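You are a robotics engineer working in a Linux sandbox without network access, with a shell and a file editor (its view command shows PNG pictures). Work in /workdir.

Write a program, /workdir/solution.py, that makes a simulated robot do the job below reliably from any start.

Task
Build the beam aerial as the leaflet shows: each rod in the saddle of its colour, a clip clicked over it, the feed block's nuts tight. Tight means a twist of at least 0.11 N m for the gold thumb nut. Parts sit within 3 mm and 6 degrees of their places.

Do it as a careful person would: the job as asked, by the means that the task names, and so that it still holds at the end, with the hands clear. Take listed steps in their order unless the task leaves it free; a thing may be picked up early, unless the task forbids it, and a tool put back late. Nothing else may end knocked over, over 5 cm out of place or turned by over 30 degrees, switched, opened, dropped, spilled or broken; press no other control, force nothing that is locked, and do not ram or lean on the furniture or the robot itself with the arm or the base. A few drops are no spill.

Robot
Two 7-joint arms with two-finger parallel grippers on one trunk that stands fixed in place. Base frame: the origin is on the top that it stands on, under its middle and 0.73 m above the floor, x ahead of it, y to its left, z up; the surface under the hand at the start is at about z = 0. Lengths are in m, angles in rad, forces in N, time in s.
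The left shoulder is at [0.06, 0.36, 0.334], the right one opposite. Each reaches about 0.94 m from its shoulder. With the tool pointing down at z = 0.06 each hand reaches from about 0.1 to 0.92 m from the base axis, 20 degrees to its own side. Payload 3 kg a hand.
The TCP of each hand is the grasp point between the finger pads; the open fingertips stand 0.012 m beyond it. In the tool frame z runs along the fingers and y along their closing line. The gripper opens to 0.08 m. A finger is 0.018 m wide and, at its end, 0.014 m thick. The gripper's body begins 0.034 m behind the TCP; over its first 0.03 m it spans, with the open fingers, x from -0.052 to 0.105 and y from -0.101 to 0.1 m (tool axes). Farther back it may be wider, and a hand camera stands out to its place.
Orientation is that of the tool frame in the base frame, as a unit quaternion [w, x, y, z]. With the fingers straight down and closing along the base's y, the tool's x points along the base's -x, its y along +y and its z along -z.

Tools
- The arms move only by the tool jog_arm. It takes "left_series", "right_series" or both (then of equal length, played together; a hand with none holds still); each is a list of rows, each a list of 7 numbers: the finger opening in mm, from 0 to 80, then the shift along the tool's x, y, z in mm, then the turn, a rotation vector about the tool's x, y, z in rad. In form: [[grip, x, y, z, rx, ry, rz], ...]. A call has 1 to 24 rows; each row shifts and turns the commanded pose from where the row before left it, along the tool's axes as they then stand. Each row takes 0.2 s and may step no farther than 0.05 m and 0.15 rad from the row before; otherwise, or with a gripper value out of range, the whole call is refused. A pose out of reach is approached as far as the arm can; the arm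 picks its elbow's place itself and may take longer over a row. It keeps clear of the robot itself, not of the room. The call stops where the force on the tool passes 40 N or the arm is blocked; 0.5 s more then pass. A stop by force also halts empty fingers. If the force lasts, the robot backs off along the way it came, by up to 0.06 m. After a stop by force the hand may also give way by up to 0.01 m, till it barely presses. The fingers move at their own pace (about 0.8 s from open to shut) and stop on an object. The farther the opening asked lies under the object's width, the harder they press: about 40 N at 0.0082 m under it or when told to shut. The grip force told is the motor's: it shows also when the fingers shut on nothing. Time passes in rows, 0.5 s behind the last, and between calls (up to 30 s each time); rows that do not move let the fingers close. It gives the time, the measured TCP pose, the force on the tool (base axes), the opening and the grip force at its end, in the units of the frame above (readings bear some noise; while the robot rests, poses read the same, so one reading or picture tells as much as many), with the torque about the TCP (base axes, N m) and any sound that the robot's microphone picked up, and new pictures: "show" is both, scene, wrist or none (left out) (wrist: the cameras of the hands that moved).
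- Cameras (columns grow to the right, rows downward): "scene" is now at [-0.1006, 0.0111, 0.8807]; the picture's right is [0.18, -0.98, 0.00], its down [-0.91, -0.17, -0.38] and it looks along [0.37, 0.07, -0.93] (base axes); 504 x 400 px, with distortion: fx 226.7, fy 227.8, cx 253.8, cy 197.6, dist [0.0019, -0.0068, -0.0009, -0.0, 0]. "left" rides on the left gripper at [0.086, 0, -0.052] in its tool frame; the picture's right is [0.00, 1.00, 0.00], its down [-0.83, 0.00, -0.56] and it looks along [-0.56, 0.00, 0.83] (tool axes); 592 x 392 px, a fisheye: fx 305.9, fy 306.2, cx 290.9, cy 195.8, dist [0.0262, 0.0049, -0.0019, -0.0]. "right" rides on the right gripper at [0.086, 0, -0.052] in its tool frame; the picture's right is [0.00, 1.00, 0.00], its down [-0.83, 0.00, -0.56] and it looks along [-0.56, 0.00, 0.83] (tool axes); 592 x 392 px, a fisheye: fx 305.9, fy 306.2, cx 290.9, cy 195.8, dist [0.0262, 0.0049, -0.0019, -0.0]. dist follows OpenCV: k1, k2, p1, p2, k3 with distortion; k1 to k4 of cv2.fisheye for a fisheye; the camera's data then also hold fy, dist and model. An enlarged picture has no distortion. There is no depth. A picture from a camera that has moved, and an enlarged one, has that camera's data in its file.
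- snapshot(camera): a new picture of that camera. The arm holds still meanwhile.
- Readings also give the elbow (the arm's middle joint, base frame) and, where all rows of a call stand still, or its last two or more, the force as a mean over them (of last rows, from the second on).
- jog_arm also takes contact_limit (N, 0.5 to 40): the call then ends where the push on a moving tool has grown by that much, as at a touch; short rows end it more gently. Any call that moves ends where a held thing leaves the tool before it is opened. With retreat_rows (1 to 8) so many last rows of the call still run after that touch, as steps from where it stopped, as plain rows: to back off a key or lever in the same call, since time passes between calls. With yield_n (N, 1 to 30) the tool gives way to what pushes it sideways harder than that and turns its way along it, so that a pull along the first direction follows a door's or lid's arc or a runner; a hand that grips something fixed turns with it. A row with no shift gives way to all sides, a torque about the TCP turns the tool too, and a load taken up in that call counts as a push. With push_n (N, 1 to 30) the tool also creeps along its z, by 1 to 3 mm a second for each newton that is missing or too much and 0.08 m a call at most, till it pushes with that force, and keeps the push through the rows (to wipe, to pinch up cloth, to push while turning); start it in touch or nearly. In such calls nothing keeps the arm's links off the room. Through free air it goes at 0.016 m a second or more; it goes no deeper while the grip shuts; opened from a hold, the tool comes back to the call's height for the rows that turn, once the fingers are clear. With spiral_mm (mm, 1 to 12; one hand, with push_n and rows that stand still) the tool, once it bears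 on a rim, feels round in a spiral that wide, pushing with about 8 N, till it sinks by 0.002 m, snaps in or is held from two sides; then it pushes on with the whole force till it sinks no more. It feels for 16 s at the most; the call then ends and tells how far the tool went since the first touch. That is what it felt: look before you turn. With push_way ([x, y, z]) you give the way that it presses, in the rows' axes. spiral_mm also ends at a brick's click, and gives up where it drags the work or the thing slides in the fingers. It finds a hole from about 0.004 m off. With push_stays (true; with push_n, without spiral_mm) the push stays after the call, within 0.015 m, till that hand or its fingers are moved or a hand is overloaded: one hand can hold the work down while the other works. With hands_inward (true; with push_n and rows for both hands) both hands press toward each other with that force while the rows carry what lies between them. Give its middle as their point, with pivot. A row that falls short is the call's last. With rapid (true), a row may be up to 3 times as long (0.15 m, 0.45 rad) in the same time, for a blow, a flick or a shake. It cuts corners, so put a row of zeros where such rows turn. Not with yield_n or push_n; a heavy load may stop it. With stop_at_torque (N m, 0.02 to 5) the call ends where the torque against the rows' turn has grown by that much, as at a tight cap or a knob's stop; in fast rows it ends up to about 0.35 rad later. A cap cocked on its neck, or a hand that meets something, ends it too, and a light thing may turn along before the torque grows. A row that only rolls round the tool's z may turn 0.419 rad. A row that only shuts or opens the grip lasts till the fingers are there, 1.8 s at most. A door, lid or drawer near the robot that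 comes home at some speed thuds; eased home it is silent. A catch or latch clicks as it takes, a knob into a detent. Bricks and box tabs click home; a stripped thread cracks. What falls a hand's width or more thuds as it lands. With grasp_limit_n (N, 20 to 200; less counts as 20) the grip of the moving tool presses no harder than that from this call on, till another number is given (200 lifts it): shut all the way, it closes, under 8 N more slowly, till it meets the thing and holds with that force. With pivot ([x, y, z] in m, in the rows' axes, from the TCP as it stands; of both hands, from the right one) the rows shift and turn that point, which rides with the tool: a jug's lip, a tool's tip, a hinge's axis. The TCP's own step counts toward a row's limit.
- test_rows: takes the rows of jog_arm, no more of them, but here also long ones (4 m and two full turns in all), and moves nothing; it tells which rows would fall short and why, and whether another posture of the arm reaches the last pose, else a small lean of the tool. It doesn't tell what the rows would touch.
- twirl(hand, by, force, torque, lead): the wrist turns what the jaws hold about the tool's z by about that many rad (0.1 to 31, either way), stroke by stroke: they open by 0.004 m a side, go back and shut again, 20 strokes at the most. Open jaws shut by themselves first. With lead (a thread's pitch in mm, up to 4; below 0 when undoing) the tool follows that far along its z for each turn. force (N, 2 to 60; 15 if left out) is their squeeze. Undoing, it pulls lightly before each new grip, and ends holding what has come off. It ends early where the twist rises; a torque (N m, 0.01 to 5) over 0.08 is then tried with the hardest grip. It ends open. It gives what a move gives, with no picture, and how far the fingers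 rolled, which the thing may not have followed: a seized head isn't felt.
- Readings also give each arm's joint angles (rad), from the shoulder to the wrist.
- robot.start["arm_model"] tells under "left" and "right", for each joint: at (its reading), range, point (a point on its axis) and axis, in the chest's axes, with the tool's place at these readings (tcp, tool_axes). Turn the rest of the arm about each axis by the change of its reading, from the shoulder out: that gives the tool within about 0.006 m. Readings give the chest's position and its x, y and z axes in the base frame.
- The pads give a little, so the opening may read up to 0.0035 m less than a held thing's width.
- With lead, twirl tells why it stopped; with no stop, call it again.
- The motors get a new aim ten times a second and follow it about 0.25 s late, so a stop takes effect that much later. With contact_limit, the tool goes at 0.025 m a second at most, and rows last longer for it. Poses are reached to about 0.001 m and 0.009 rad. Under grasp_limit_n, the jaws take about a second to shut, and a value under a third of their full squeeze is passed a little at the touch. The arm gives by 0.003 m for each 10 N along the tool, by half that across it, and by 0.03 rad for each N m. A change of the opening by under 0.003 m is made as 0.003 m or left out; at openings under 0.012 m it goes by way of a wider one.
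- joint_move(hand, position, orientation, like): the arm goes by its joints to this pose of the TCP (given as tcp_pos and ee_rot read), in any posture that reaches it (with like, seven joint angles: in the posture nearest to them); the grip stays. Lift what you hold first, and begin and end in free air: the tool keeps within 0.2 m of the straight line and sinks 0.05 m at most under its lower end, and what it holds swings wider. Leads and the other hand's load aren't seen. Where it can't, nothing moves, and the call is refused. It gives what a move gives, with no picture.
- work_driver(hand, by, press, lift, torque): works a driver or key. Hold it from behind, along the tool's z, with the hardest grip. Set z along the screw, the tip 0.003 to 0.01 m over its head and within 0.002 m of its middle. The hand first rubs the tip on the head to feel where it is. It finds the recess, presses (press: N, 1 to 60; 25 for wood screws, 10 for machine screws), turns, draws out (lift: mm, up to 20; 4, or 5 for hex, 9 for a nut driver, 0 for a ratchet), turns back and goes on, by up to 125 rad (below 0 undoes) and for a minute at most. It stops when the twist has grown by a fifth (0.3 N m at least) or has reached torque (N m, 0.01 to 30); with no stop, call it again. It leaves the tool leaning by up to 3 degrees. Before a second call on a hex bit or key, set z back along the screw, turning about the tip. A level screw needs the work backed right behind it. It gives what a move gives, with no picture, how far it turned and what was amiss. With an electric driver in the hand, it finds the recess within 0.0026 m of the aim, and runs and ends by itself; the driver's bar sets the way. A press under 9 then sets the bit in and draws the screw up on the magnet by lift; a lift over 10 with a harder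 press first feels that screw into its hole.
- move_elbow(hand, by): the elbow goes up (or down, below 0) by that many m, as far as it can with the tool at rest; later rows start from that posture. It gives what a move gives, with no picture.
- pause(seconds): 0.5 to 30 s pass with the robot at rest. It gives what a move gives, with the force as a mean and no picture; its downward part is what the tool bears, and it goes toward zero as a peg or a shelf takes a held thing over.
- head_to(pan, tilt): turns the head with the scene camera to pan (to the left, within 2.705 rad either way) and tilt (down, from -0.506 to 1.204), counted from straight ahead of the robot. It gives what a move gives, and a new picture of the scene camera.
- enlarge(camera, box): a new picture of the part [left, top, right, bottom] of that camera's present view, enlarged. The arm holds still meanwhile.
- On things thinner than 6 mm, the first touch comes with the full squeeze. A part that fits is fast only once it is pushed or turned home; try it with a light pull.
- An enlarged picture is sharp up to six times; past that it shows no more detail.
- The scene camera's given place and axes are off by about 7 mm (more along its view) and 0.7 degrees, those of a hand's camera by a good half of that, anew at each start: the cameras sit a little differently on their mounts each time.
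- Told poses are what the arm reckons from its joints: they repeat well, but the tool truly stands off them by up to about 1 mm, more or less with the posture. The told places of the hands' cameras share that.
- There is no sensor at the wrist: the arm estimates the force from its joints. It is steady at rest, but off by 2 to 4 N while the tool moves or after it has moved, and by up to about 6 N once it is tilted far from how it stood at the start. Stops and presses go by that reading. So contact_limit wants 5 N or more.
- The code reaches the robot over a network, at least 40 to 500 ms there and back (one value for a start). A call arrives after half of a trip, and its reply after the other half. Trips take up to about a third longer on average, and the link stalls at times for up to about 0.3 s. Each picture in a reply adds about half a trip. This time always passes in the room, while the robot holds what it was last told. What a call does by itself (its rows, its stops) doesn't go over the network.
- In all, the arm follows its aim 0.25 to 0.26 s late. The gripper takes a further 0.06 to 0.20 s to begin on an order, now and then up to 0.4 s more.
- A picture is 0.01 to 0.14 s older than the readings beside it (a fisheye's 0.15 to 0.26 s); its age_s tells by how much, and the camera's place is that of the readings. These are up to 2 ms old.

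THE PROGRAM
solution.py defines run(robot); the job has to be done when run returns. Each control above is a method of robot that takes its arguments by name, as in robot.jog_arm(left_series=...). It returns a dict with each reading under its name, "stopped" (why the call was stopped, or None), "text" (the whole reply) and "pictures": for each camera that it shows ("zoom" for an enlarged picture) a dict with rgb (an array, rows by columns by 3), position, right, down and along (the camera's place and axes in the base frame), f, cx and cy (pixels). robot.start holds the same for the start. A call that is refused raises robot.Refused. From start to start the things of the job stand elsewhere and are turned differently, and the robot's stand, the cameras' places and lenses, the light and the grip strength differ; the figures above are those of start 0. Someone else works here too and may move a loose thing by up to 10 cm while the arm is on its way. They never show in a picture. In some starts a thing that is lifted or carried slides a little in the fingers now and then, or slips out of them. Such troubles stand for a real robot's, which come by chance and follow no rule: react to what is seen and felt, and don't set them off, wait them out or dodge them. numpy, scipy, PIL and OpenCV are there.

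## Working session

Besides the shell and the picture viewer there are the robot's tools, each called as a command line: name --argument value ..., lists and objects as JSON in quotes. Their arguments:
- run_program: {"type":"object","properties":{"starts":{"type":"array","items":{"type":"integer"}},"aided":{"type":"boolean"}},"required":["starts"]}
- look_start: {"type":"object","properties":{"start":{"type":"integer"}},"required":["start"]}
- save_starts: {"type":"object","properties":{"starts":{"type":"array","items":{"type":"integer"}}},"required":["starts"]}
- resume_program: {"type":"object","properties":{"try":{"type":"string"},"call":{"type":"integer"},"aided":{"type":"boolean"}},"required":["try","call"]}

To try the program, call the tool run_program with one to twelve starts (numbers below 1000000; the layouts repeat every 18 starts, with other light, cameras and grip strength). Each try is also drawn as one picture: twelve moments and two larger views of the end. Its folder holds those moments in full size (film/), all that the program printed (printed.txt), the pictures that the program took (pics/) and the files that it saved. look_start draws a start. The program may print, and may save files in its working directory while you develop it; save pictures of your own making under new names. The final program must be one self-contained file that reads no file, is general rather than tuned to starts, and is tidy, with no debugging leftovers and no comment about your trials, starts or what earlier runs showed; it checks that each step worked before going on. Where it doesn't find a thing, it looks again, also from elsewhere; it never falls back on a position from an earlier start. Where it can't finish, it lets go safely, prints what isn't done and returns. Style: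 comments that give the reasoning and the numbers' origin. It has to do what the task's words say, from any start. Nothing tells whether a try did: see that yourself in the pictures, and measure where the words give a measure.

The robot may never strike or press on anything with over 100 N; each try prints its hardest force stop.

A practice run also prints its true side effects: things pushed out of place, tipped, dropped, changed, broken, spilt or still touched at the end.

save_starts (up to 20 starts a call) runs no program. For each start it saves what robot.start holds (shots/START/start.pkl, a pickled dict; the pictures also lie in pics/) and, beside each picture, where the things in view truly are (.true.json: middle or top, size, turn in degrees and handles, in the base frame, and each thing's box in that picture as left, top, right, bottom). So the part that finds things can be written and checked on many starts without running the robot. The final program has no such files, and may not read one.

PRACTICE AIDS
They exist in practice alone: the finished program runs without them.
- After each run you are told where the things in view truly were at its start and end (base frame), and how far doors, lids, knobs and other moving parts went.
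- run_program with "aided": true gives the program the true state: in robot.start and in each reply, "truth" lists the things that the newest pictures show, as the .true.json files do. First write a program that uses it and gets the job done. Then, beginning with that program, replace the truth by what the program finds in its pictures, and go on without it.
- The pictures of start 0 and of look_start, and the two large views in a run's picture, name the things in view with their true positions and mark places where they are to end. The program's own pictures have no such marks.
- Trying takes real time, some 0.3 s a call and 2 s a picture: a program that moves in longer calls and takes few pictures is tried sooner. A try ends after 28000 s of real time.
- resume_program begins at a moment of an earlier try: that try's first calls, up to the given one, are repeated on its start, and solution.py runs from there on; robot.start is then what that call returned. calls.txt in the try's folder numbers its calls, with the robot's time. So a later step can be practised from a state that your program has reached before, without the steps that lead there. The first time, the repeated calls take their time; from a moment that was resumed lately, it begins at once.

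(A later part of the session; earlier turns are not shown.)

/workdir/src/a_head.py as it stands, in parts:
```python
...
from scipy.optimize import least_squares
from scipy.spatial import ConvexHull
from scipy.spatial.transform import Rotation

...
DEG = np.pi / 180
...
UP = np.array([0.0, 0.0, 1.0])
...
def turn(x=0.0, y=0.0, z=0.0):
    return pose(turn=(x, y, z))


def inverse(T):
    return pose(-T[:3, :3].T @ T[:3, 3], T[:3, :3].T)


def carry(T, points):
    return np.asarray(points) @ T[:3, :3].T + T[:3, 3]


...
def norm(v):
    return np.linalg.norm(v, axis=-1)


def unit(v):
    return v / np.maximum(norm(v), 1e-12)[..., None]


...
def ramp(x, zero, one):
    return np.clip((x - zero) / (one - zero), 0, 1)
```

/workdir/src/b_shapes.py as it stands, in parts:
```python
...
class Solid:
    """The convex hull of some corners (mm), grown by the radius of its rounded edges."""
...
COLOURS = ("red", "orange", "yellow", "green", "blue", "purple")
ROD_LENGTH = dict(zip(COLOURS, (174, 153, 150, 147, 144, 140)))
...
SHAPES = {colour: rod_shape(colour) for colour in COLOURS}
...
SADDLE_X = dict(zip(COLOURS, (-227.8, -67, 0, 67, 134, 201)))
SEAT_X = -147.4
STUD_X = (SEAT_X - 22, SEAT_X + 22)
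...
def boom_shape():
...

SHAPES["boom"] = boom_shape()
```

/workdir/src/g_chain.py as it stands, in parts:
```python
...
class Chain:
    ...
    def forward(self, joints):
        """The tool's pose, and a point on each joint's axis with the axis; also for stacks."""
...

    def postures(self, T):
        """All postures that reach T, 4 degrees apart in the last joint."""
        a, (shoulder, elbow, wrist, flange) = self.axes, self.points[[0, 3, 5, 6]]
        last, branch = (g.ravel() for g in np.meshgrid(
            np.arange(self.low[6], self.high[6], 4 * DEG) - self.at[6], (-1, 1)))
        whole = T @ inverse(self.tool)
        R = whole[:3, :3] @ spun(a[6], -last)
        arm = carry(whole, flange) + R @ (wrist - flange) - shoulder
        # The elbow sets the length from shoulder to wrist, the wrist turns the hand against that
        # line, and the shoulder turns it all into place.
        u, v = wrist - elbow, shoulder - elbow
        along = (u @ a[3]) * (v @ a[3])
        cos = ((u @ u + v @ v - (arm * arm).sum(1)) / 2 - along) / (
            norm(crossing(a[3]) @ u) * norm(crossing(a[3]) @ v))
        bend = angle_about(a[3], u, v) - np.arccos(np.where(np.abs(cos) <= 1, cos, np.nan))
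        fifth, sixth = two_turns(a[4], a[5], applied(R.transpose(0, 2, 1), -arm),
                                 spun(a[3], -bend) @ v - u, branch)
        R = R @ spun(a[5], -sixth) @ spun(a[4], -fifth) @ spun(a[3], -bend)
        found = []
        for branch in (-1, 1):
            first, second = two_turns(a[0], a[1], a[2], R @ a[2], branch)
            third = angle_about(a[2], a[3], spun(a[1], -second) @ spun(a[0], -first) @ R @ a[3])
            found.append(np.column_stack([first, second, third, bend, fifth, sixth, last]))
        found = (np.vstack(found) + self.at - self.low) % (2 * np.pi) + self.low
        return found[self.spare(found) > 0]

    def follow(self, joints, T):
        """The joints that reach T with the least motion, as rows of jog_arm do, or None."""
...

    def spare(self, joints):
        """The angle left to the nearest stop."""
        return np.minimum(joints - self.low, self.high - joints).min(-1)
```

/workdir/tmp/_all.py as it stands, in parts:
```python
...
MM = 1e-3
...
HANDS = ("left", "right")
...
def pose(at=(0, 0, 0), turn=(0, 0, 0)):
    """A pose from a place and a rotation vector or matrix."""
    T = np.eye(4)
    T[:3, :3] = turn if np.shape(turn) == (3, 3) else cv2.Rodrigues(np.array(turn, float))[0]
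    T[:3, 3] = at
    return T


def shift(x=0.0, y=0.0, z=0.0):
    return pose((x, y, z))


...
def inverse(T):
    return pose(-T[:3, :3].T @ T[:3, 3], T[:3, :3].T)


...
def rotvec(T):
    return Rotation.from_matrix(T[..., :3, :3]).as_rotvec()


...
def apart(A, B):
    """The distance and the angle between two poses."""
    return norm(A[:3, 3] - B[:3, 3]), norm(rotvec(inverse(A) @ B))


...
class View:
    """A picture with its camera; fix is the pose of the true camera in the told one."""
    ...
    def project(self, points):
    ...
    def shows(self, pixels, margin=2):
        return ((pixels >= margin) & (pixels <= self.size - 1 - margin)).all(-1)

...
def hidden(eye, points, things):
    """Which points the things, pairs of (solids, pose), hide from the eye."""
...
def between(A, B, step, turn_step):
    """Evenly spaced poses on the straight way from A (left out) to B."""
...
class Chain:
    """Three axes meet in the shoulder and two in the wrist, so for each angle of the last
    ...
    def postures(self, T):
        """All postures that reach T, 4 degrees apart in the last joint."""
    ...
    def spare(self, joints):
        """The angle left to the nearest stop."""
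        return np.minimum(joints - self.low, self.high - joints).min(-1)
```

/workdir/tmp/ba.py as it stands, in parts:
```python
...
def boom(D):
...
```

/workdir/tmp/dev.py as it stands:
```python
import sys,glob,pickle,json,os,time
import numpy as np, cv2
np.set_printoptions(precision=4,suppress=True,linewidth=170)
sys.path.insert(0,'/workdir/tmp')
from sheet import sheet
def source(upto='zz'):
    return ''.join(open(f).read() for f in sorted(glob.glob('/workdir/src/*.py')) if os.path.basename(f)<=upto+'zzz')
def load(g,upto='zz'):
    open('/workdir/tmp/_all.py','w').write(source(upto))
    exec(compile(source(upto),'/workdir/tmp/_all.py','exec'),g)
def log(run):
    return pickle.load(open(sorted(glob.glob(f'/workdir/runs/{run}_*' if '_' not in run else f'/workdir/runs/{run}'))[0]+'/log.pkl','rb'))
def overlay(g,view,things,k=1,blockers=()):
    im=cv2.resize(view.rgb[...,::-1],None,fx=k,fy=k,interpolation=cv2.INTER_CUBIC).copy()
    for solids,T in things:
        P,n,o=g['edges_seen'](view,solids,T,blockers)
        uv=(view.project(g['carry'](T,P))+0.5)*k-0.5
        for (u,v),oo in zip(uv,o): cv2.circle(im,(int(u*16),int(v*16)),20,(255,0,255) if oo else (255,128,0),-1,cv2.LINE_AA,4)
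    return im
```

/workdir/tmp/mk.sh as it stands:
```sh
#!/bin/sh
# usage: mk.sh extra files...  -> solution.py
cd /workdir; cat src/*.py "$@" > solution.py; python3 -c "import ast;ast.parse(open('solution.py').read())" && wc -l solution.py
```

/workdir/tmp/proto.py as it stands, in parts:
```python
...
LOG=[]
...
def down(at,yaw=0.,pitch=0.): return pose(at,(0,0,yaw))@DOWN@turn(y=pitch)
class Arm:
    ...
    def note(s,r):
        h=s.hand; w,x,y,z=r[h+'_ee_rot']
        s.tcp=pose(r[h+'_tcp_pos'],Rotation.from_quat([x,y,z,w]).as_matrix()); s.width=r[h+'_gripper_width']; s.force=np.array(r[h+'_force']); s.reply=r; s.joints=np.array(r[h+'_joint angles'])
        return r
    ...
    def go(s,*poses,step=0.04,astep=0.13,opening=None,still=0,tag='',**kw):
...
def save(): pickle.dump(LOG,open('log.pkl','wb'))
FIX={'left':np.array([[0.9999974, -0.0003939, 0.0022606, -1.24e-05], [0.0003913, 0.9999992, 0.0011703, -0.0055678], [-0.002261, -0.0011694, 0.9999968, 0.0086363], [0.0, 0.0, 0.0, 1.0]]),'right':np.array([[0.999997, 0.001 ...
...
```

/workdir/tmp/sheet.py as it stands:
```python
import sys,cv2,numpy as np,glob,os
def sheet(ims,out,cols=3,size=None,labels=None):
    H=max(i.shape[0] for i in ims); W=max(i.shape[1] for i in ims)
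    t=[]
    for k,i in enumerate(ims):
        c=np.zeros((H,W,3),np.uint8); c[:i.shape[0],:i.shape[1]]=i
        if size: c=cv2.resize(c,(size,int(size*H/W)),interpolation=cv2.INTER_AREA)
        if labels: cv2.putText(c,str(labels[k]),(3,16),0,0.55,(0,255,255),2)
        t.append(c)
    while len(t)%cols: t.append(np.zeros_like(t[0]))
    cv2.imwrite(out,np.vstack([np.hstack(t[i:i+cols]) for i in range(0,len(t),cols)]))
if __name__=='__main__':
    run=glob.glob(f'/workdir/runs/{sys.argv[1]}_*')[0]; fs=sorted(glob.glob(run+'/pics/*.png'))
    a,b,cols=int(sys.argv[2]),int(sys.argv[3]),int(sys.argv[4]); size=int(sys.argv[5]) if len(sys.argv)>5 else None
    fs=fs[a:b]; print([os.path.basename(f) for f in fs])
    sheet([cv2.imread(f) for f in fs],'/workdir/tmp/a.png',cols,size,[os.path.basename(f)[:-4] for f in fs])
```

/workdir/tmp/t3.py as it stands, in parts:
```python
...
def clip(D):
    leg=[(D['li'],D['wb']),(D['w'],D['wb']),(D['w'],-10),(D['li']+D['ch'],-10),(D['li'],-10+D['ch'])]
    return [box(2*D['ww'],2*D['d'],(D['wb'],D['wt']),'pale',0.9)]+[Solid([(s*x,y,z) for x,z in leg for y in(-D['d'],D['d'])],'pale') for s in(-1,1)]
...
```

View /workdir/tmp/a.png

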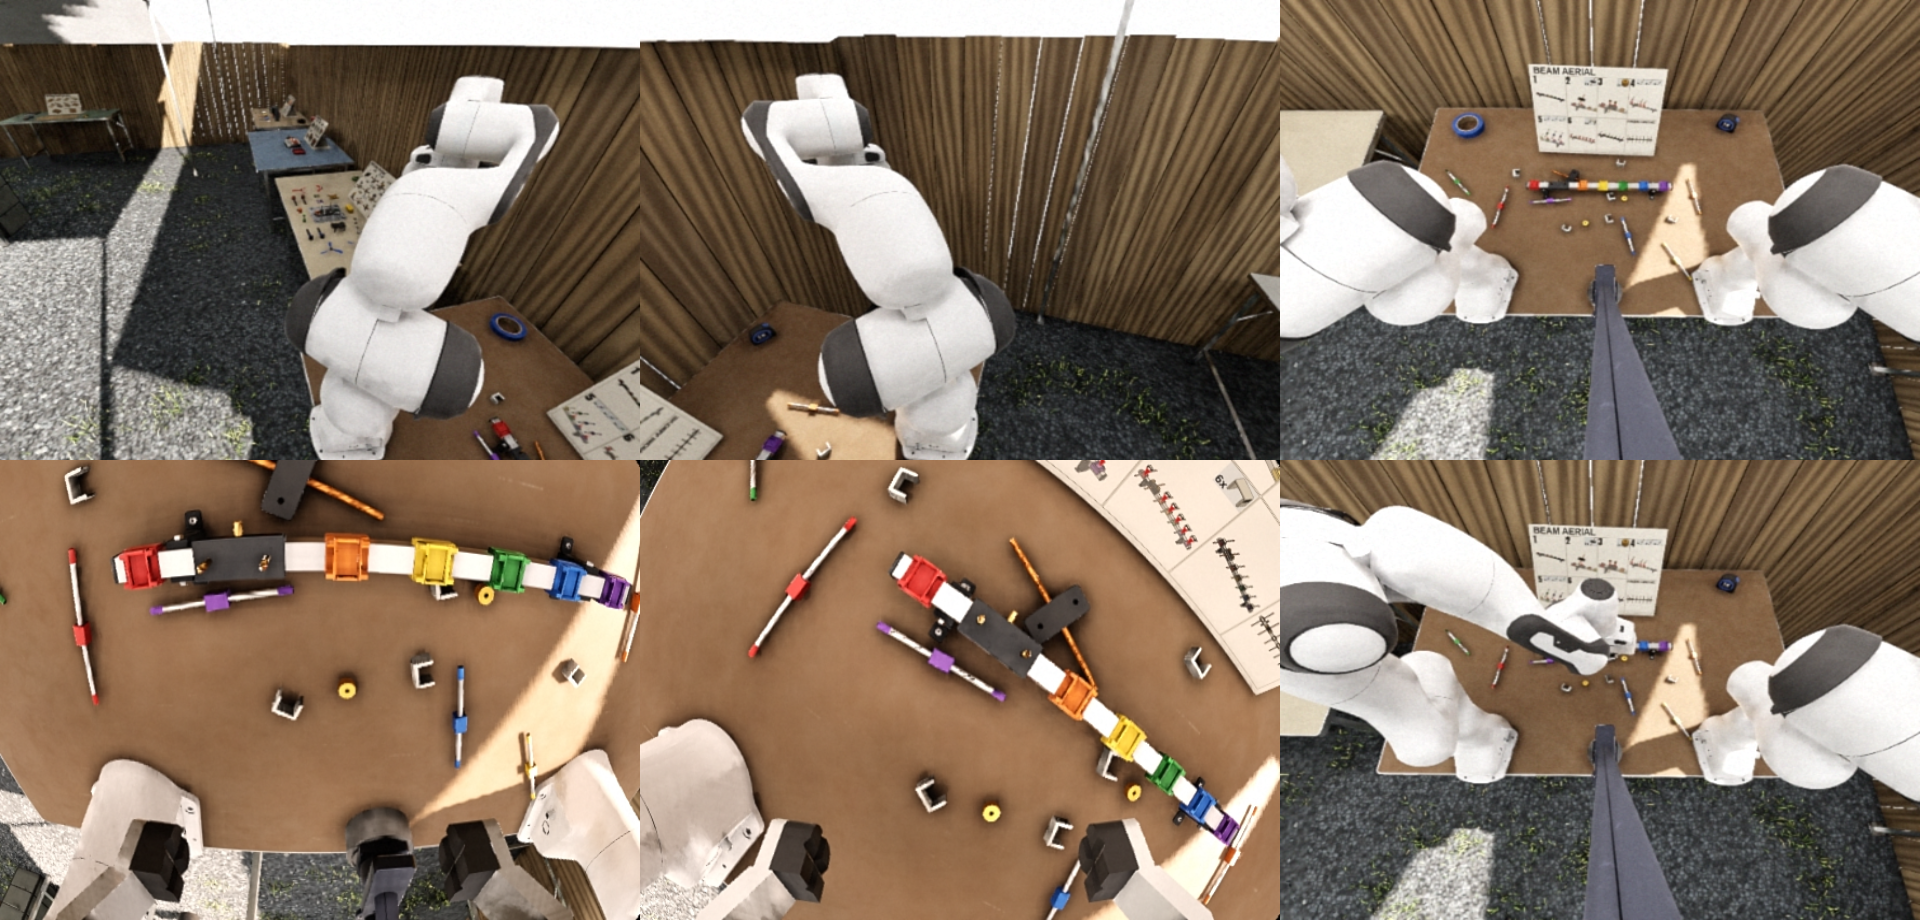

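```bash
cd /workdir && cat > tmp/e5.py <<'E'
import re
def main(robot):
    st=robot.start
    L,R=Arm(robot,'left'),Arm(robot,'right')
    chest=pose(st['chest position'],np.array(st['chest axes']).T)
    C={h:Chain(st['arm_model'][h],chest) for h in HANDS}
    np.set_printoptions(precision=3,suppress=True,linewidth=200)
    out=open('out.txt','w')
    def jm(a,T,key=lambda Q:Q[:,2]**2+Q[:,4]**2*0.3):
        Q=C[a.hand].postures(T); Q=Q[C[a.hand].spare(Q)>0.1]
        if not len(Q): print('none',T[:3,3],file=out); return
        q=Q[key(Q).argmin()]
        x,y,z,w=Rotation.from_matrix(T[:3,:3]).as_quat()
        try:
            r=a.note(robot.joint_move(hand=a.hand,position=[float(v) for v in T[:3,3]],orientation=[float(v) for v in (w,x,y,z)],like=[float(v) for v in q]))
            a.aim=T; print('at',T[:3,3],a.joints,r['stopped'],file=out); return True
        except robot.Refused as e: print('refused',T[:3,3],e,q,file=out)
    def snap(cam,name):
        r=robot.snapshot(camera=cam); LOG.append((name,r))
    def probe(a,*poses):
        rows=[];A=a.aim
        for k,B in enumerate(poses):
            for P in ([B] if k<len(poses)-1 else between(A,B,apart(A,B)[0]/18,9)):
                D=inverse(A)@P; rows.append([40.,*map(float,D[:3,3]/MM),*map(float,rotvec(D))]); A=P
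        t=robot.test_rows(**{a.hand+'_series':rows})['text']
        LOG.append(('probe',dict(joints=a.joints,aim=a.aim,rows=rows,text=t,hand=a.hand)))
        print(poses[-1][:3,3],re.sub(r'(row \d+)(, \d+)+',r'\1..',t)[:150],file=out)
    L.go(shift(z=0.12)@L.tcp,tag='free',opening=40); R.go(shift(z=0.12)@R.tcp,tag='free',opening=40)
    jm(R,down((0.27,-0.57,0.6),-0.8))
    jm(L,down((0.2,0.0,0.3),np.pi,-0.6)); snap('left','front')
    jm(L,down((0.2,0.12,0.3),-2.2,-0.7)); snap('left','side')
    jm(L,down((0.3,-0.15,0.2),-2.4,-0.7)); snap('left','base')
    for yaw in (0,np.pi/2,np.pi,-np.pi/2):
        if not jm(L,down((0.27,0.0,0.15),yaw)): continue
        for z in (0.02,0.1,0.2): probe(L,down((0.27,0,z),yaw),down((0,0,z),yaw))
        probe(L,down((0.27,-0.2,0.15),yaw),down((0.27,-0.2,0.02),yaw),down((0.06,-0.36,0.02),yaw))
        probe(L,down((0.27,-0.2,0.15),yaw),down((0.27,-0.2,0.12),yaw),down((0.06,-0.36,0.12),yaw))
        probe(L,down((0.27,-0.15,0.15),yaw),down((0.27,-0.15,0.02),yaw),down((0.0,-0.15,0.02),yaw))
        probe(L,down((0.27,0.15,0.02),yaw),down((0.06,0.36,0.02),yaw))
    for yaw in (0,0.5,1.5,-1.0,-2.6):
        jm(L,down((0.25,-0.1,0.15),yaw)); jm(L,down((0.12,-0.2,0.15),yaw))
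    jm(L,down((0.27,0.57,0.6),0.8))
def run(robot):
    try: main(robot)
    finally: save()
E
tmp/mk.sh tmp/proto.py tmp/e5.py
```

```text
759 solution.py
```

run_program --starts '[0]'

```text
start 0: the program ran to its end; ended at 69 s after 52 calls; force stops 0; side effects: none; picture: runs/015_start0/film.png
truly, at the start (base frame, m): red aerial rod middle [0.312, 0.351, 0.007], turned 81.0 degrees; orange aerial rod middle [0.364, -0.305, 0.007], turned -81.0 degrees; yellow aerial rod middle [0.112, -0.225, 0.007], turned 120.0 degrees; green aerial rod middle [0.412, 0.516, 0.007], turned -46.0 degrees; blue aerial rod middle [0.201, -0.074, 0.007], turned 104.0 degrees; purple aerial rod middle [0.336, 0.187, 0.007], turned -174.0 degrees; black feed block middle [0.436, 0.117, 0.007], turned -23.0 degrees; white saddle clip middle [0.452, 0.314, 0.008], turned -174.0 degrees; white saddle clip middle [0.355, -0.019, 0.008], turned -165.0 degrees; white saddle clip middle [0.227, 0.127, 0.008], turned -116.0 degrees; white saddle clip middle [0.504, -0.056, 0.008], turned -102.0 degrees; white saddle clip middle [0.267, -0.224, 0.008], turned -121.0 degrees; white saddle clip middle [0.266, -0.014, 0.008], turned -164.0 degrees; gold thumb nut middle [0.347, -0.065, 0.007], turned 148.0 degrees; gold thumb nut middle [0.246, 0.064, 0.007], turned 4.0 degrees; aerial leaflet middle [0.648, 0.03, 0.133], turned -92.0 degrees
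truly, at the end (base frame, m): red aerial rod middle [0.312, 0.351, 0.007], turned 81.0 degrees; orange aerial rod middle [0.364, -0.305, 0.007], turned -81.0 degrees; yellow aerial rod middle [0.112, -0.225, 0.007], turned 120.0 degrees; green aerial rod middle [0.412, 0.516, 0.007], turned -46.0 degrees; blue aerial rod middle [0.201, -0.074, 0.007], turned 104.0 degrees; purple aerial rod middle [0.336, 0.187, 0.007], turned -174.0 degrees; black feed block middle [0.436, 0.117, 0.007], turned -23.0 degrees; white saddle clip middle [0.452, 0.314, 0.008], turned -174.0 degrees; white saddle clip middle [0.355, -0.019, 0.008], turned -165.0 degrees; white saddle clip middle [0.227, 0.127, 0.008], turned -116.0 degrees; white saddle clip middle [0.504, -0.056, 0.008], turned -102.0 degrees; white saddle clip middle [0.267, -0.224, 0.008], turned -121.0 degrees; white saddle clip middle [0.266, -0.014, 0.008], turned -164.0 degrees; gold thumb nut middle [0.347, -0.065, 0.007], turned 148.0 degrees; gold thumb nut middle [0.246, 0.064, 0.007], turned 4.0 degrees
free left t 1.2 [439.2 507.6 471.6] err [-0.1 -0.5  0.1] [ 0.  -0.1  0. ] F [-0.7, -0.2, -2.0] M [0.09, -0.07, -0.25] w 0.04 0.0 []
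free right t 2.6 [536.8  35.7 481.9] err [ 0.2 -0.2 -0.3] [ 0.  -0.1 -0. ] F [-2.4, 0.3, -0.6] M [-0.1, -0.18, -0.06] w 0.04 0.1 []
```

```bash
cd /workdir && sed 's/left hand would fall short: //; s/the arm would //; s/no clear.*//' runs/015_start0/out.txt | cut -c1-130; cat > tmp/t10.py <<'E'
import sys; sys.path.insert(0,'/workdir/tmp')
from dev import *
load(globals(),'g')
exec(open('tmp/proto.py').read().split('FIX={')[1].join(['FIX={','']).split('\nBOOM')[0])
ims=[]
for k,e in log('015'):
    if k in('front','side','base'):
        v=View(e['pictures']['left'],FIX['left']); im=cv2.resize(v.rgb[...,::-1],None,fx=1.65,fy=1.65,interpolation=cv2.INTER_CUBIC).copy()
        def dots(P,c,r=2):
            for u,w in (v.project(np.array(P,float))+0.5)*1.65: cv2.circle(im,(int(u),int(w)),r,c,-1)
        a=np.linspace(0,2*np.pi,40)
        dots([(x,0,z) for x in (-0.1,-0.05,0,0.05) for z in np.arange(0,0.6,0.05)],(0,0,255))
        dots([(0.045*np.cos(t),0.045*np.sin(t),z) for t in a for z in (0,0.05)],(0,255,0),1)
        for s in(-1,1):
            dots([(0.06+0.075*np.cos(t),s*0.36+0.075*np.sin(t),z) for t in a for z in (0,)],(255,0,0),1)
            dots([(0.06+0.06*np.cos(t),s*0.36+0.06*np.sin(t),z) for t in a for z in (0.14,)],(255,0,255),1)
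            dots([(x,s*0.36+y,0) for x in np.arange(-0.09,0.08,0.01) for y in(-0.1,0.1)],(0,200,255),1)
        ims.append(im)
ims.append(ims[0]*0)
cv2.imwrite('tmp/a.png',np.vstack([np.hstack(ims[:2]),np.hstack(ims[2:4])]))
E
python3 tmp/t10.py
```

```text
at [ 0.27 -0.57  0.6 ] [-0.813 -0.7    0.014  2.011  0.01   1.833 -0.003] None
at [0.2 0.  0.3] [ 0.862 -0.255  0.106  2.435  0.515  1.367 -2.393] None
at [0.2  0.12 0.3 ] [-0.108 -1.129  0.613  2.941  1.134  1.723 -2.229] None
at [ 0.3  -0.15  0.2 ] [ 0.789  0.236  0.197  2.194  0.935  0.845 -2.114] None
at [0.27 0.   0.15] [ 0.864 -0.04   0.182  2.676  0.024  0.503  1.019] None
[0.   0.   0.02] row 10.. (row 10: meet the robot's body; short by 0.008 m and 0.0 rad; 
[0.  0.  0.1] row 12.. (row 12: meet the robot's body; short by 0.008 m and 0.0 rad; 
[0.  0.  0.2] row 14.. (row 14: meet the robot's body; short by 0.015 m and 0.0 rad; 
[ 0.06 -0.36  0.02] row 8.. (row 8: meet the robot's body; short by 0.006 m and 0.0 rad; 
[ 0.06 -0.36  0.12] row 8.. (row 8: meet the other arm; short by 0.017 m and 0.0 rad; 
[ 0.   -0.15  0.02] row 16.. (row 16: meet the robot's body; short by 0.008 m and 0.0 rad; another posture of the arm reaches th
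[0.06 0.36 0.02] row 9.. (row 9: meet the robot's body; short by 0.013 m and 0.0 rad; 
at [0.27 0.   0.15] [ 2.227 -0.105 -1.218  2.672 -0.201  0.51  -3.522] None
[0.   0.   0.02] row 11.. (row 11: meet the robot's body; short by 0.015 m and 0.0 rad; 
[0.  0.  0.1] row 12.. (row 12: meet the robot's body; short by 0.006 m and 0.0 rad; 
[0.  0.  0.2] row 14.. (row 14: meet the robot's body; short by 0.014 m and 0.0 rad; 
[ 0.06 -0.36  0.02] row 8.. (row 8: meet the robot's body; short by 0.011 m and 0.0 rad; 
[ 0.06 -0.36  0.12] row 5.. (row 5: meet the other arm; short by 0.004 m and 0.0 rad; 
[ 0.   -0.15  0.02] row 14.. (row 14: meet the robot's body; short by 0.006 m and 0.0 rad; 
[0.06 0.36 0.02] row 9.. (row 9: meet the robot's body; short by 0.016 m and 0.0 rad; 
at [0.27 0.   0.15] [ 0.948 -0.035  0.096  2.67   0.014  0.508 -2.112] None
[0.   0.   0.02] row 14.. (row 14: meet the robot's body; short by 0.011 m and 0.0 rad; 
[0.  0.  0.1] row 16.. (row 16: meet the robot's body; short by 0.015 m and 0.0 rad; 
[0.  0.  0.2] row 17.. (row 17: meet the robot's body; short by 0.009 m and 0.0 rad; 
[ 0.06 -0.36  0.02] row 9.. (row 9: meet the other arm; short by 0.006 m and 0.0 rad; 
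[ 0.06 -0.36  0.12] row 8.. (row 8: meet the other arm; short by 0.017 m and 0.0 rad; 
[ 0.   -0.15  0.02] row 18.. (row 18: meet the robot's body; short by 0.013 m and 0.0 rad; 
[0.06 0.36 0.02] row 9.. (row 9: meet the robot's body; short by 0.003 m and 0.0 rad; 
at [0.27 0.   0.15] [ 1.196 -0.04  -0.155  2.674 -0.01   0.503 -0.52 ] None
[0.   0.   0.02] row 11.. (row 11: meet the robot's body; short by 0.016 m and 0.0 rad; 
[0.  0.  0.1] row 12.. (row 12: meet the robot's body; short by 0.006 m and 0.0 rad; 
[0.  0.  0.2] row 14.. (row 14: meet the robot's body; short by 0.013 m and 0.0 rad; 
[ 0.06 -0.36  0.02] row 8.. (row 8: meet the robot's body; short by 0.007 m and 0.0 rad; 
[ 0.06 -0.36  0.12] row 8.. (row 8: meet the other arm; short by 0.017 m and 0.0 rad; 
[ 0.   -0.15  0.02] row 18.. (row 18: meet the robot's body; short by 0.013 m and 0.0 rad; another posture of the arm reaches th
[0.06 0.36 0.02] row 9.. (row 9: meet the robot's body; short by 0.004 m and 0.0 rad; 
at [ 0.25 -0.1   0.15] [ 1.278  0.161 -0.096  2.403  0.028  0.583  1.157] None
refused [ 0.12 -0.2   0.15] it found no way there; nothing moved [ 1.51   0.309 -0.045  2.173  0.022  0.66   1.449]
at [ 0.25 -0.1   0.15] [ 1.314  0.161 -0.133  2.405  0.038  0.581  1.649] None
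refused [ 0.12 -0.2   0.15] it found no way there; nothing moved [ 1.543  0.31  -0.078  2.172  0.039  0.66   1.937]
at [ 0.25 -0.1   0.15] [ 0.649  0.178  0.518  2.409 -0.162  0.583 -3.484] None
refused [ 0.12 -0.2   0.15] it found no way there; nothing moved [ 1.405  0.31   0.06   2.172 -0.03   0.66  -3.299]
at [ 0.25 -0.1   0.15] [ 1.056  0.159  0.122  2.405 -0.038  0.583  0.208] None
refused [ 0.12 -0.2   0.15] it found no way there; nothing moved [ 1.443  0.309  0.021  2.173 -0.01   0.659  0.471]
at [ 0.25 -0.1   0.15] [ 1.058  0.157  0.119  2.405 -0.04   0.581 -1.389] None
refused [ 0.12 -0.2   0.15] it found no way there; nothing moved [ 1.459  0.309  0.005  2.173 -0.003  0.66  -1.134]
at [0.27 0.57 0.6 ] [-0.813 -0.703  0.016  2.014  0.01   1.827 -0.002] None
```

View /workdir/tmp/a.png

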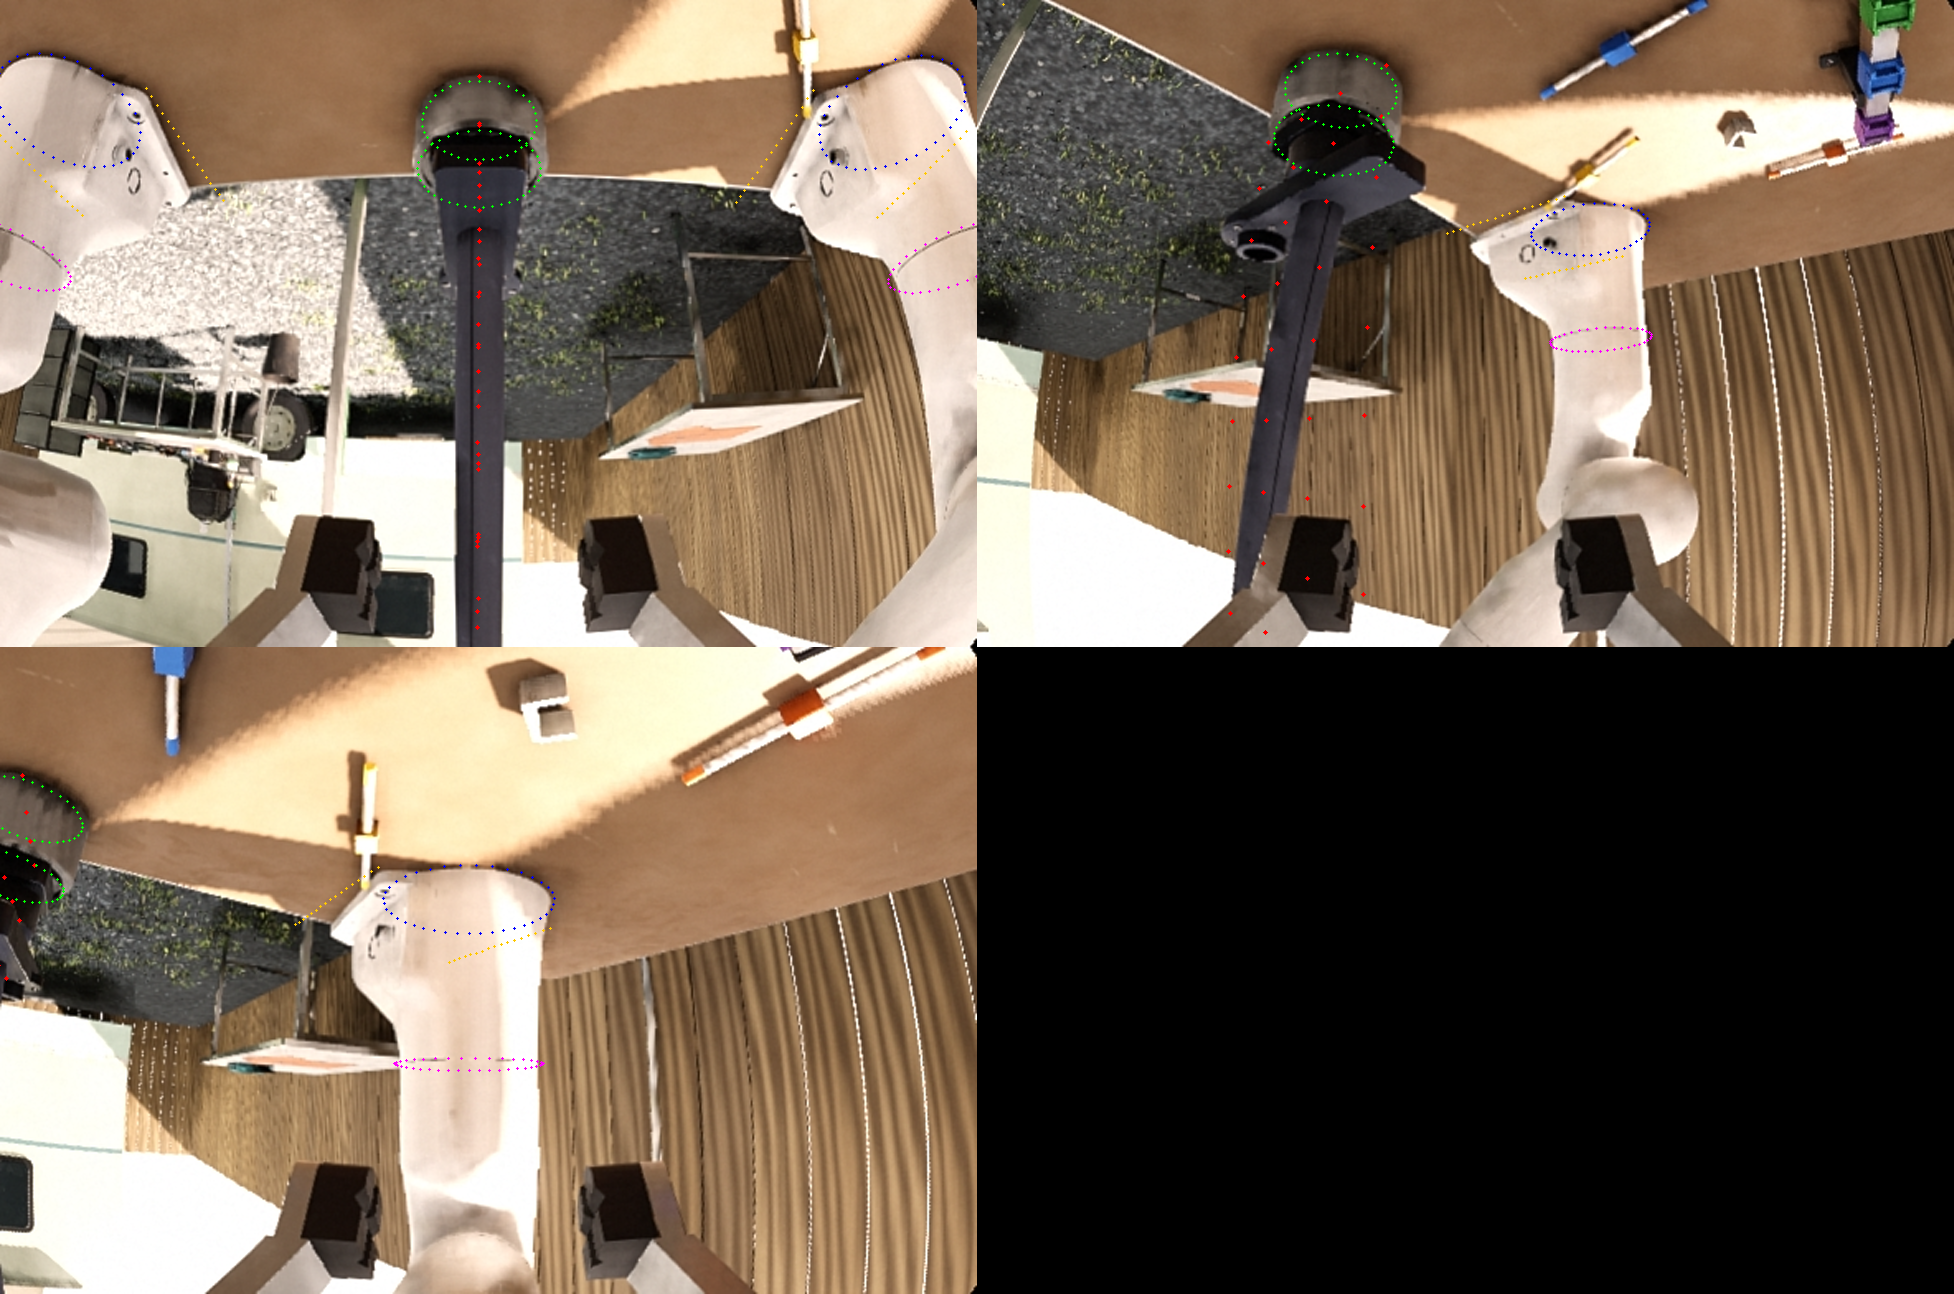

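```bash
cd /workdir && python3 - <<'E'
s=open('src/b_shapes.py').read()
s=s.replace('''SHAPES["boom"] = boom_shape()
''','''SHAPES["boom"] = boom_shape()

# The leaflet's origin is the middle of its foot, with y towards the wall. The sheet leans back
# by 30 degrees on a prop that ends 193 mm behind.
SHAPES["leaflet"] = [Solid([(x, y + t, z) for x in (-210, 210) for y, z in ((0, 2), (150, 263))
                            for t in (0, 1.5)], "pale")]
LEAFLET_ROOM = Solid([(x, y, z) for x in (-210, 210)
                      for y, z in ((-2, 0), (150, 265), (193, 265), (193, 0))], "pale")


def skin(solids):
    """Points on a shape's surface, about 4 mm apart, its corners among them."""
    solids = [solid for solid in solids if solid.stuff != "hole"]
    points = [solid.hull for solid in solids]
    for solid in solids:
        for a, b, c in solid.hull[ConvexHull(solid.hull).simplices]:
            count = int(max(norm(b - a), norm(c - a)) / (2 * MM)) + 2
            s, t = np.array(np.nonzero(np.tri(count)[::-1]))[..., None] / (count - 1)
            points.append(a + s * (b - a) + t * (c - a))
    points = np.vstack(points)
    return points[np.unique(np.floor(points / (4 * MM)), axis=0, return_index=True)[1]]


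SKINS = {kind: skin(solids) for kind, solids in SHAPES.items()}
CORNERS = {kind: np.vstack([solid.hull for solid in solids]) for kind, solids in SHAPES.items()}


def resting(kind, T):
    """T, raised or lowered till the part touches the bench."""
    return shift(z=-carry(T, CORNERS[kind])[:, 2].min()) @ T


class Seat:
    """The place of one part in the aerial: its middle at x and z (mm) on the boom."""

    def __init__(self, name, kind, x, z, needs=None):
        self.name, self.kind, self.needs = name, kind, needs
        self.pose = shift(x * MM, 0, z * MM)


def leaflet_steps():
    """The seats in the leaflet's order: feed block, nuts, rods, clips."""
    block = Seat("feed block", "block", SEAT_X, 59)
    nuts = [Seat(f"thumb nut {k + 1}", "nut", x, 72.5, block) for k, x in enumerate(STUD_X)]
    rods = [Seat(f"{colour} rod", colour, SADDLE_X[colour], 61) for colour in COLOURS]
    clips = [Seat(f"clip on the {rod.name}", "clip", SADDLE_X[rod.kind], 62.3, rod) for rod in rods]
    return [block, *nuts, *rods, *clips]


SEATS = leaflet_steps()
''')
open('src/b_shapes.py','w').write(s)
s=open('src/a_head.py').read()
s=s.replace("from scipy.spatial import ConvexHull\n","from scipy.spatial import ConvexHull, cKDTree\n")
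s=s.replace('''def inverse(T):''','''def downward(at, yaw):
    """The tool pointing down with its fingers closing along that bearing."""
    return pose(at, (0, 0, yaw - np.pi / 2)) @ turn(y=np.pi)


def about(point, spin):
    """The turn by a rotation vector about a point."""
    return pose(point, spin) @ pose(-point)


def bearing(v):
    return np.arctan2(v[1], v[0])


def inverse(T):''')
open('src/a_head.py','w').write(s)
s=open('src/g_chain.py').read()
s=s.replace('''    def postures(self, T):
        """All postures that reach T, 4 degrees apart in the last joint."""
        a, (shoulder, elbow, wrist, flange) = self.axes, self.points[[0, 3, 5, 6]]
        last, branch = (g.ravel() for g in np.meshgrid(
            np.arange(self.low[6], self.high[6], 4 * DEG) - self.at[6], (-1, 1)))
''','''    def postures(self, T, lasts):
        """All postures that reach T with one of these angles of the last joint."""
        a, (shoulder, elbow, wrist, flange) = self.axes, self.points[[0, 3, 5, 6]]
        last, branch = np.tile(lasts - self.at[6], 2), np.repeat((-1, 1), len(lasts))
''')
s=s.replace('''    def spare(self, joints):''','''    def links(self, joints):
        """The links as capsules (one end, the other, radius): upper arm, shoulder, elbow,
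        forearm, wrist, last link. Sizes are read off pictures of the arm."""
        tool, points, axes = self.forward(joints)
        p, a = np.moveaxis(points, -2, 0), np.moveaxis(axes, -2, 0)
        forearm = a[4] * ((p[3] - p[5]) * a[4]).sum(-1, keepdims=True)
        tcp, back = tool[..., :3, 3], -tool[..., :3, 2]
        ends = [(p[0], p[2]), (p[0] - 0.065 * a[1], p[0] + 0.065 * a[1]),
                (p[3] - 0.06 * a[3], p[3] + 0.06 * a[3]), (p[5] + 0.85 * forearm, p[5]),
                (p[5] - 0.065 * a[5], p[5] + 0.065 * a[5]), (tcp + 0.15 * back, tcp + 0.22 * back)]
        first, second = (np.stack(end, -2) for end in zip(*ends))
        return first, second, np.array([0.065, 0.065, 0.065, 0.065, 0.055, 0.05])

    def strain(self, joints):
        """How awkward postures are: the elbow swung out from above the line from shoulder to
        wrist, the upper arm and the forearm twisted, a joint near its stop."""
        points = self.forward(joints)[1]
        line = unit(points[..., 5, :] - self.shoulder)
        elbow, up = (unit(np.cross(line, v)) for v in (points[..., 3, :] - self.shoulder, UP))
        swing = np.arccos(np.clip((elbow * up).sum(-1), -1, 1))
        return (1.2 * swing ** 2 + 0.04 * joints[..., 2] ** 2 + 0.2 * joints[..., 4] ** 2
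                + ramp(self.spare(joints), 0.3, 0) ** 2)

    def spare(self, joints):''')
open('src/g_chain.py','w').write(s)
E
cat > src/h_room.py <<'E'


# ----------------------------------------------------------------------------------------
# What the hands and arms have to keep clear of.
# ----------------------------------------------------------------------------------------

# One half of the hand as boxes in the tool frame: spans in x, |y| and z, in mm, measured with
# the other hand's camera. The first three are a finger, and move out by half the opening.
HAND_BOXES = np.array([
    [(-9.5, 9.5), (0, 14), (-5, 12)], [(-10, 10), (2, 20), (-14, -5)],
    [(-11, 11), (6, 26), (-34, -14)],
    [(-20, 20), (0, 103), (-80, -34)], [(-30, 30), (0, 105), (-125, -80)],  # body, with its cable
    [(-52, -20), (0, 15), (-78, -44)],  # the box on its back
    [(75, 109), (0, 13), (-80, -48)], [(20, 80), (0, 8), (-98, -67)],  # camera and bracket
    [(-45, 45), (0, 90), (-150, -108)]]) * MM  # last link
FINGER_TRAVEL = np.array([[[0], [0.5 * (k < 3)], [0]] for k in range(len(HAND_BOXES))])
TRAVEL_HEIGHT = 0.105  # the aerial is 79 mm tall, the tape measure 67 mm


def hand_outline():
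    """Points on the boxes' edges, at most 18 mm apart, and the way each moves with the jaws."""
    points = []
    for (spans, travel), side in itertools.product(zip(HAND_BOXES, FINGER_TRAVEL), (-1, 1)):
        for axis in range(3):
            ticks = list(spans)
            ticks[axis] = np.linspace(*spans[axis], int(np.ptp(spans[axis]) / (18 * MM)) + 2)
            points += [(x, side * y, z, 0, side * travel[1, 0], 0)
                       for x, y, z in itertools.product(*ticks)]
    return np.hsplit(np.unique(points, axis=0), 2)


HAND_POINTS, HAND_TRAVEL = hand_outline()


def hand_points(opening):
    return HAND_POINTS + opening * HAND_TRAVEL


def hand_gap(T, opening, points):
    """How far the nearest of the points is from the hand at T."""
    if not len(points):
        return 1.0
    local = (points - T[:3, 3]) @ T[:3, :3]
    local[:, 1] = np.abs(local[:, 1])
    boxes = HAND_BOXES + opening * FINGER_TRAVEL
    out = np.maximum(np.abs(local[:, None] - boxes.mean(2)) - np.ptp(boxes, axis=2) / 2, 0)
    return np.sqrt(np.einsum("pbi,pbi->pb", out, out).min())


def raised(T, points):
    """T, lifted till these points of the tool frame are all at travel height."""
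    return shift(z=max(0.0, TRAVEL_HEIGHT - carry(T, points)[:, 2].min())) @ T


def capsule_gap(points, first, second, radius):
    along = second - first
    offsets = points[..., None, :] - first
    share = np.clip(np.einsum("...ci,ci->...c", offsets, along) / (along ** 2).sum(1), 0, 1)
    offsets = offsets - share[..., None] * along
    return (np.sqrt(np.einsum("...i,...i->...", offsets, offsets)) - radius).min(-1)


def trunk(chains):
    """The robot's fixed parts as capsules: the head's post with its foot, plate and mast, and
    under each shoulder the column with its base."""
    capsules = [((0, 0, 0), (0, 0, 0.03), 0.055), ((-0.08, 0, 0.07), (0.04, 0, 0.07), 0.028),
                ((0, 0, 0.08), (-0.16, 0, 0.85), 0.022)]
    for chain in chains:
        foot = chain.shoulder * [1, 1, 0]
        capsules += [(foot, chain.shoulder, 0.075),
                     (foot + [-0.06, 0, 0], foot + [-0.08, 0, 0.02], 0.1)]
    return [np.array(column, float) for column in zip(*capsules)]


class Part:
    def __init__(self, kind, T, doubt):
        self.kind, self.pose = kind, T
        self.doubt = doubt  # how far off the pose may be, in m
        self.seat = None
        self.held = False


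class Room:
    def __init__(self, chains):
        self.chains = chains
        self.trunk = trunk(chains.values())
        self.boom = self.leaflet = None
        self.parts = []

    def loose(self, kind=None):
        return [part for part in self.parts
                if not (part.seat or part.held) and kind in (None, part.kind)]

    def built(self, seat):
        return next((part for part in self.parts if part.seat is seat), None)

    def things(self, without=None):
        """Shapes and poses of all that is known to stand on the bench."""
        known = [(part.kind, part.pose) for part in self.parts
                 if part is not without and not part.held]
        known += [("boom", self.boom), ("leaflet", self.leaflet)]
        return [(kind, T) for kind, T in known if T is not None]

    def cloud(self, without, finished=False):
        """Their surfaces as points; if finished, with the aerial as it will be in the end."""
        things = self.things(without)
        if finished:
            things += [(seat.kind, self.boom @ seat.pose) for seat in SEATS if not self.built(seat)]
        return cKDTree(np.vstack([carry(T, SKINS[kind]) for kind, T in things]))

    def wall_gap(self, points):
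        """The wall runs along the boom, right behind the leaflet's prop. Till the leaflet is
        found, the wall is taken as near as that leaves room for."""
        behind = 0.33 if self.leaflet is None else (
            self.boom[:3, 1] @ (self.leaflet - self.boom)[:3, 3] + 0.193)
        return behind - (points - self.boom[:3, 3]) @ self.boom[:3, 1]

    def gap(self, points, other_arm):
        """The room that points have before they come too near something big. The robot itself
        stops about 25 mm short of its own body; 8 mm cover the error of the leaflet's pose."""
        capsules = [np.concatenate(pair) for pair in zip(self.trunk, other_arm)]
        gap = np.minimum(capsule_gap(points, *capsules) - 0.025, self.wall_gap(points) - 0.02)
        if self.leaflet is None:
            return gap
        return np.minimum(gap, LEAFLET_ROOM.gap(carry(inverse(self.leaflet), points)) - 0.008)
E
cat > src/i_arm.py <<'E'


# ----------------------------------------------------------------------------------------
# One arm: its readings, moves and camera.
# ----------------------------------------------------------------------------------------

class Setback(Exception):
    """A step didn't work out; it can be planned anew from how things now stand."""


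class Arm:
    def __init__(self, robot, hand, room):
        self.robot, self.hand, self.room, self.chain = robot, hand, room, room.chains[hand]
        self.note(robot.start)
        self.aim, self.opening = self.tcp, min(self.width, 0.08)
        self.lens = robot.start["pictures"][hand]
        self.mount = inverse(self.tcp) @ View(self.lens).told
        self.fix = None  # the camera's true pose in the told one, once calibrated
        self.boom = None  # the boom's pose as this arm reckons it
        self.other = None
        self.park = self.joints
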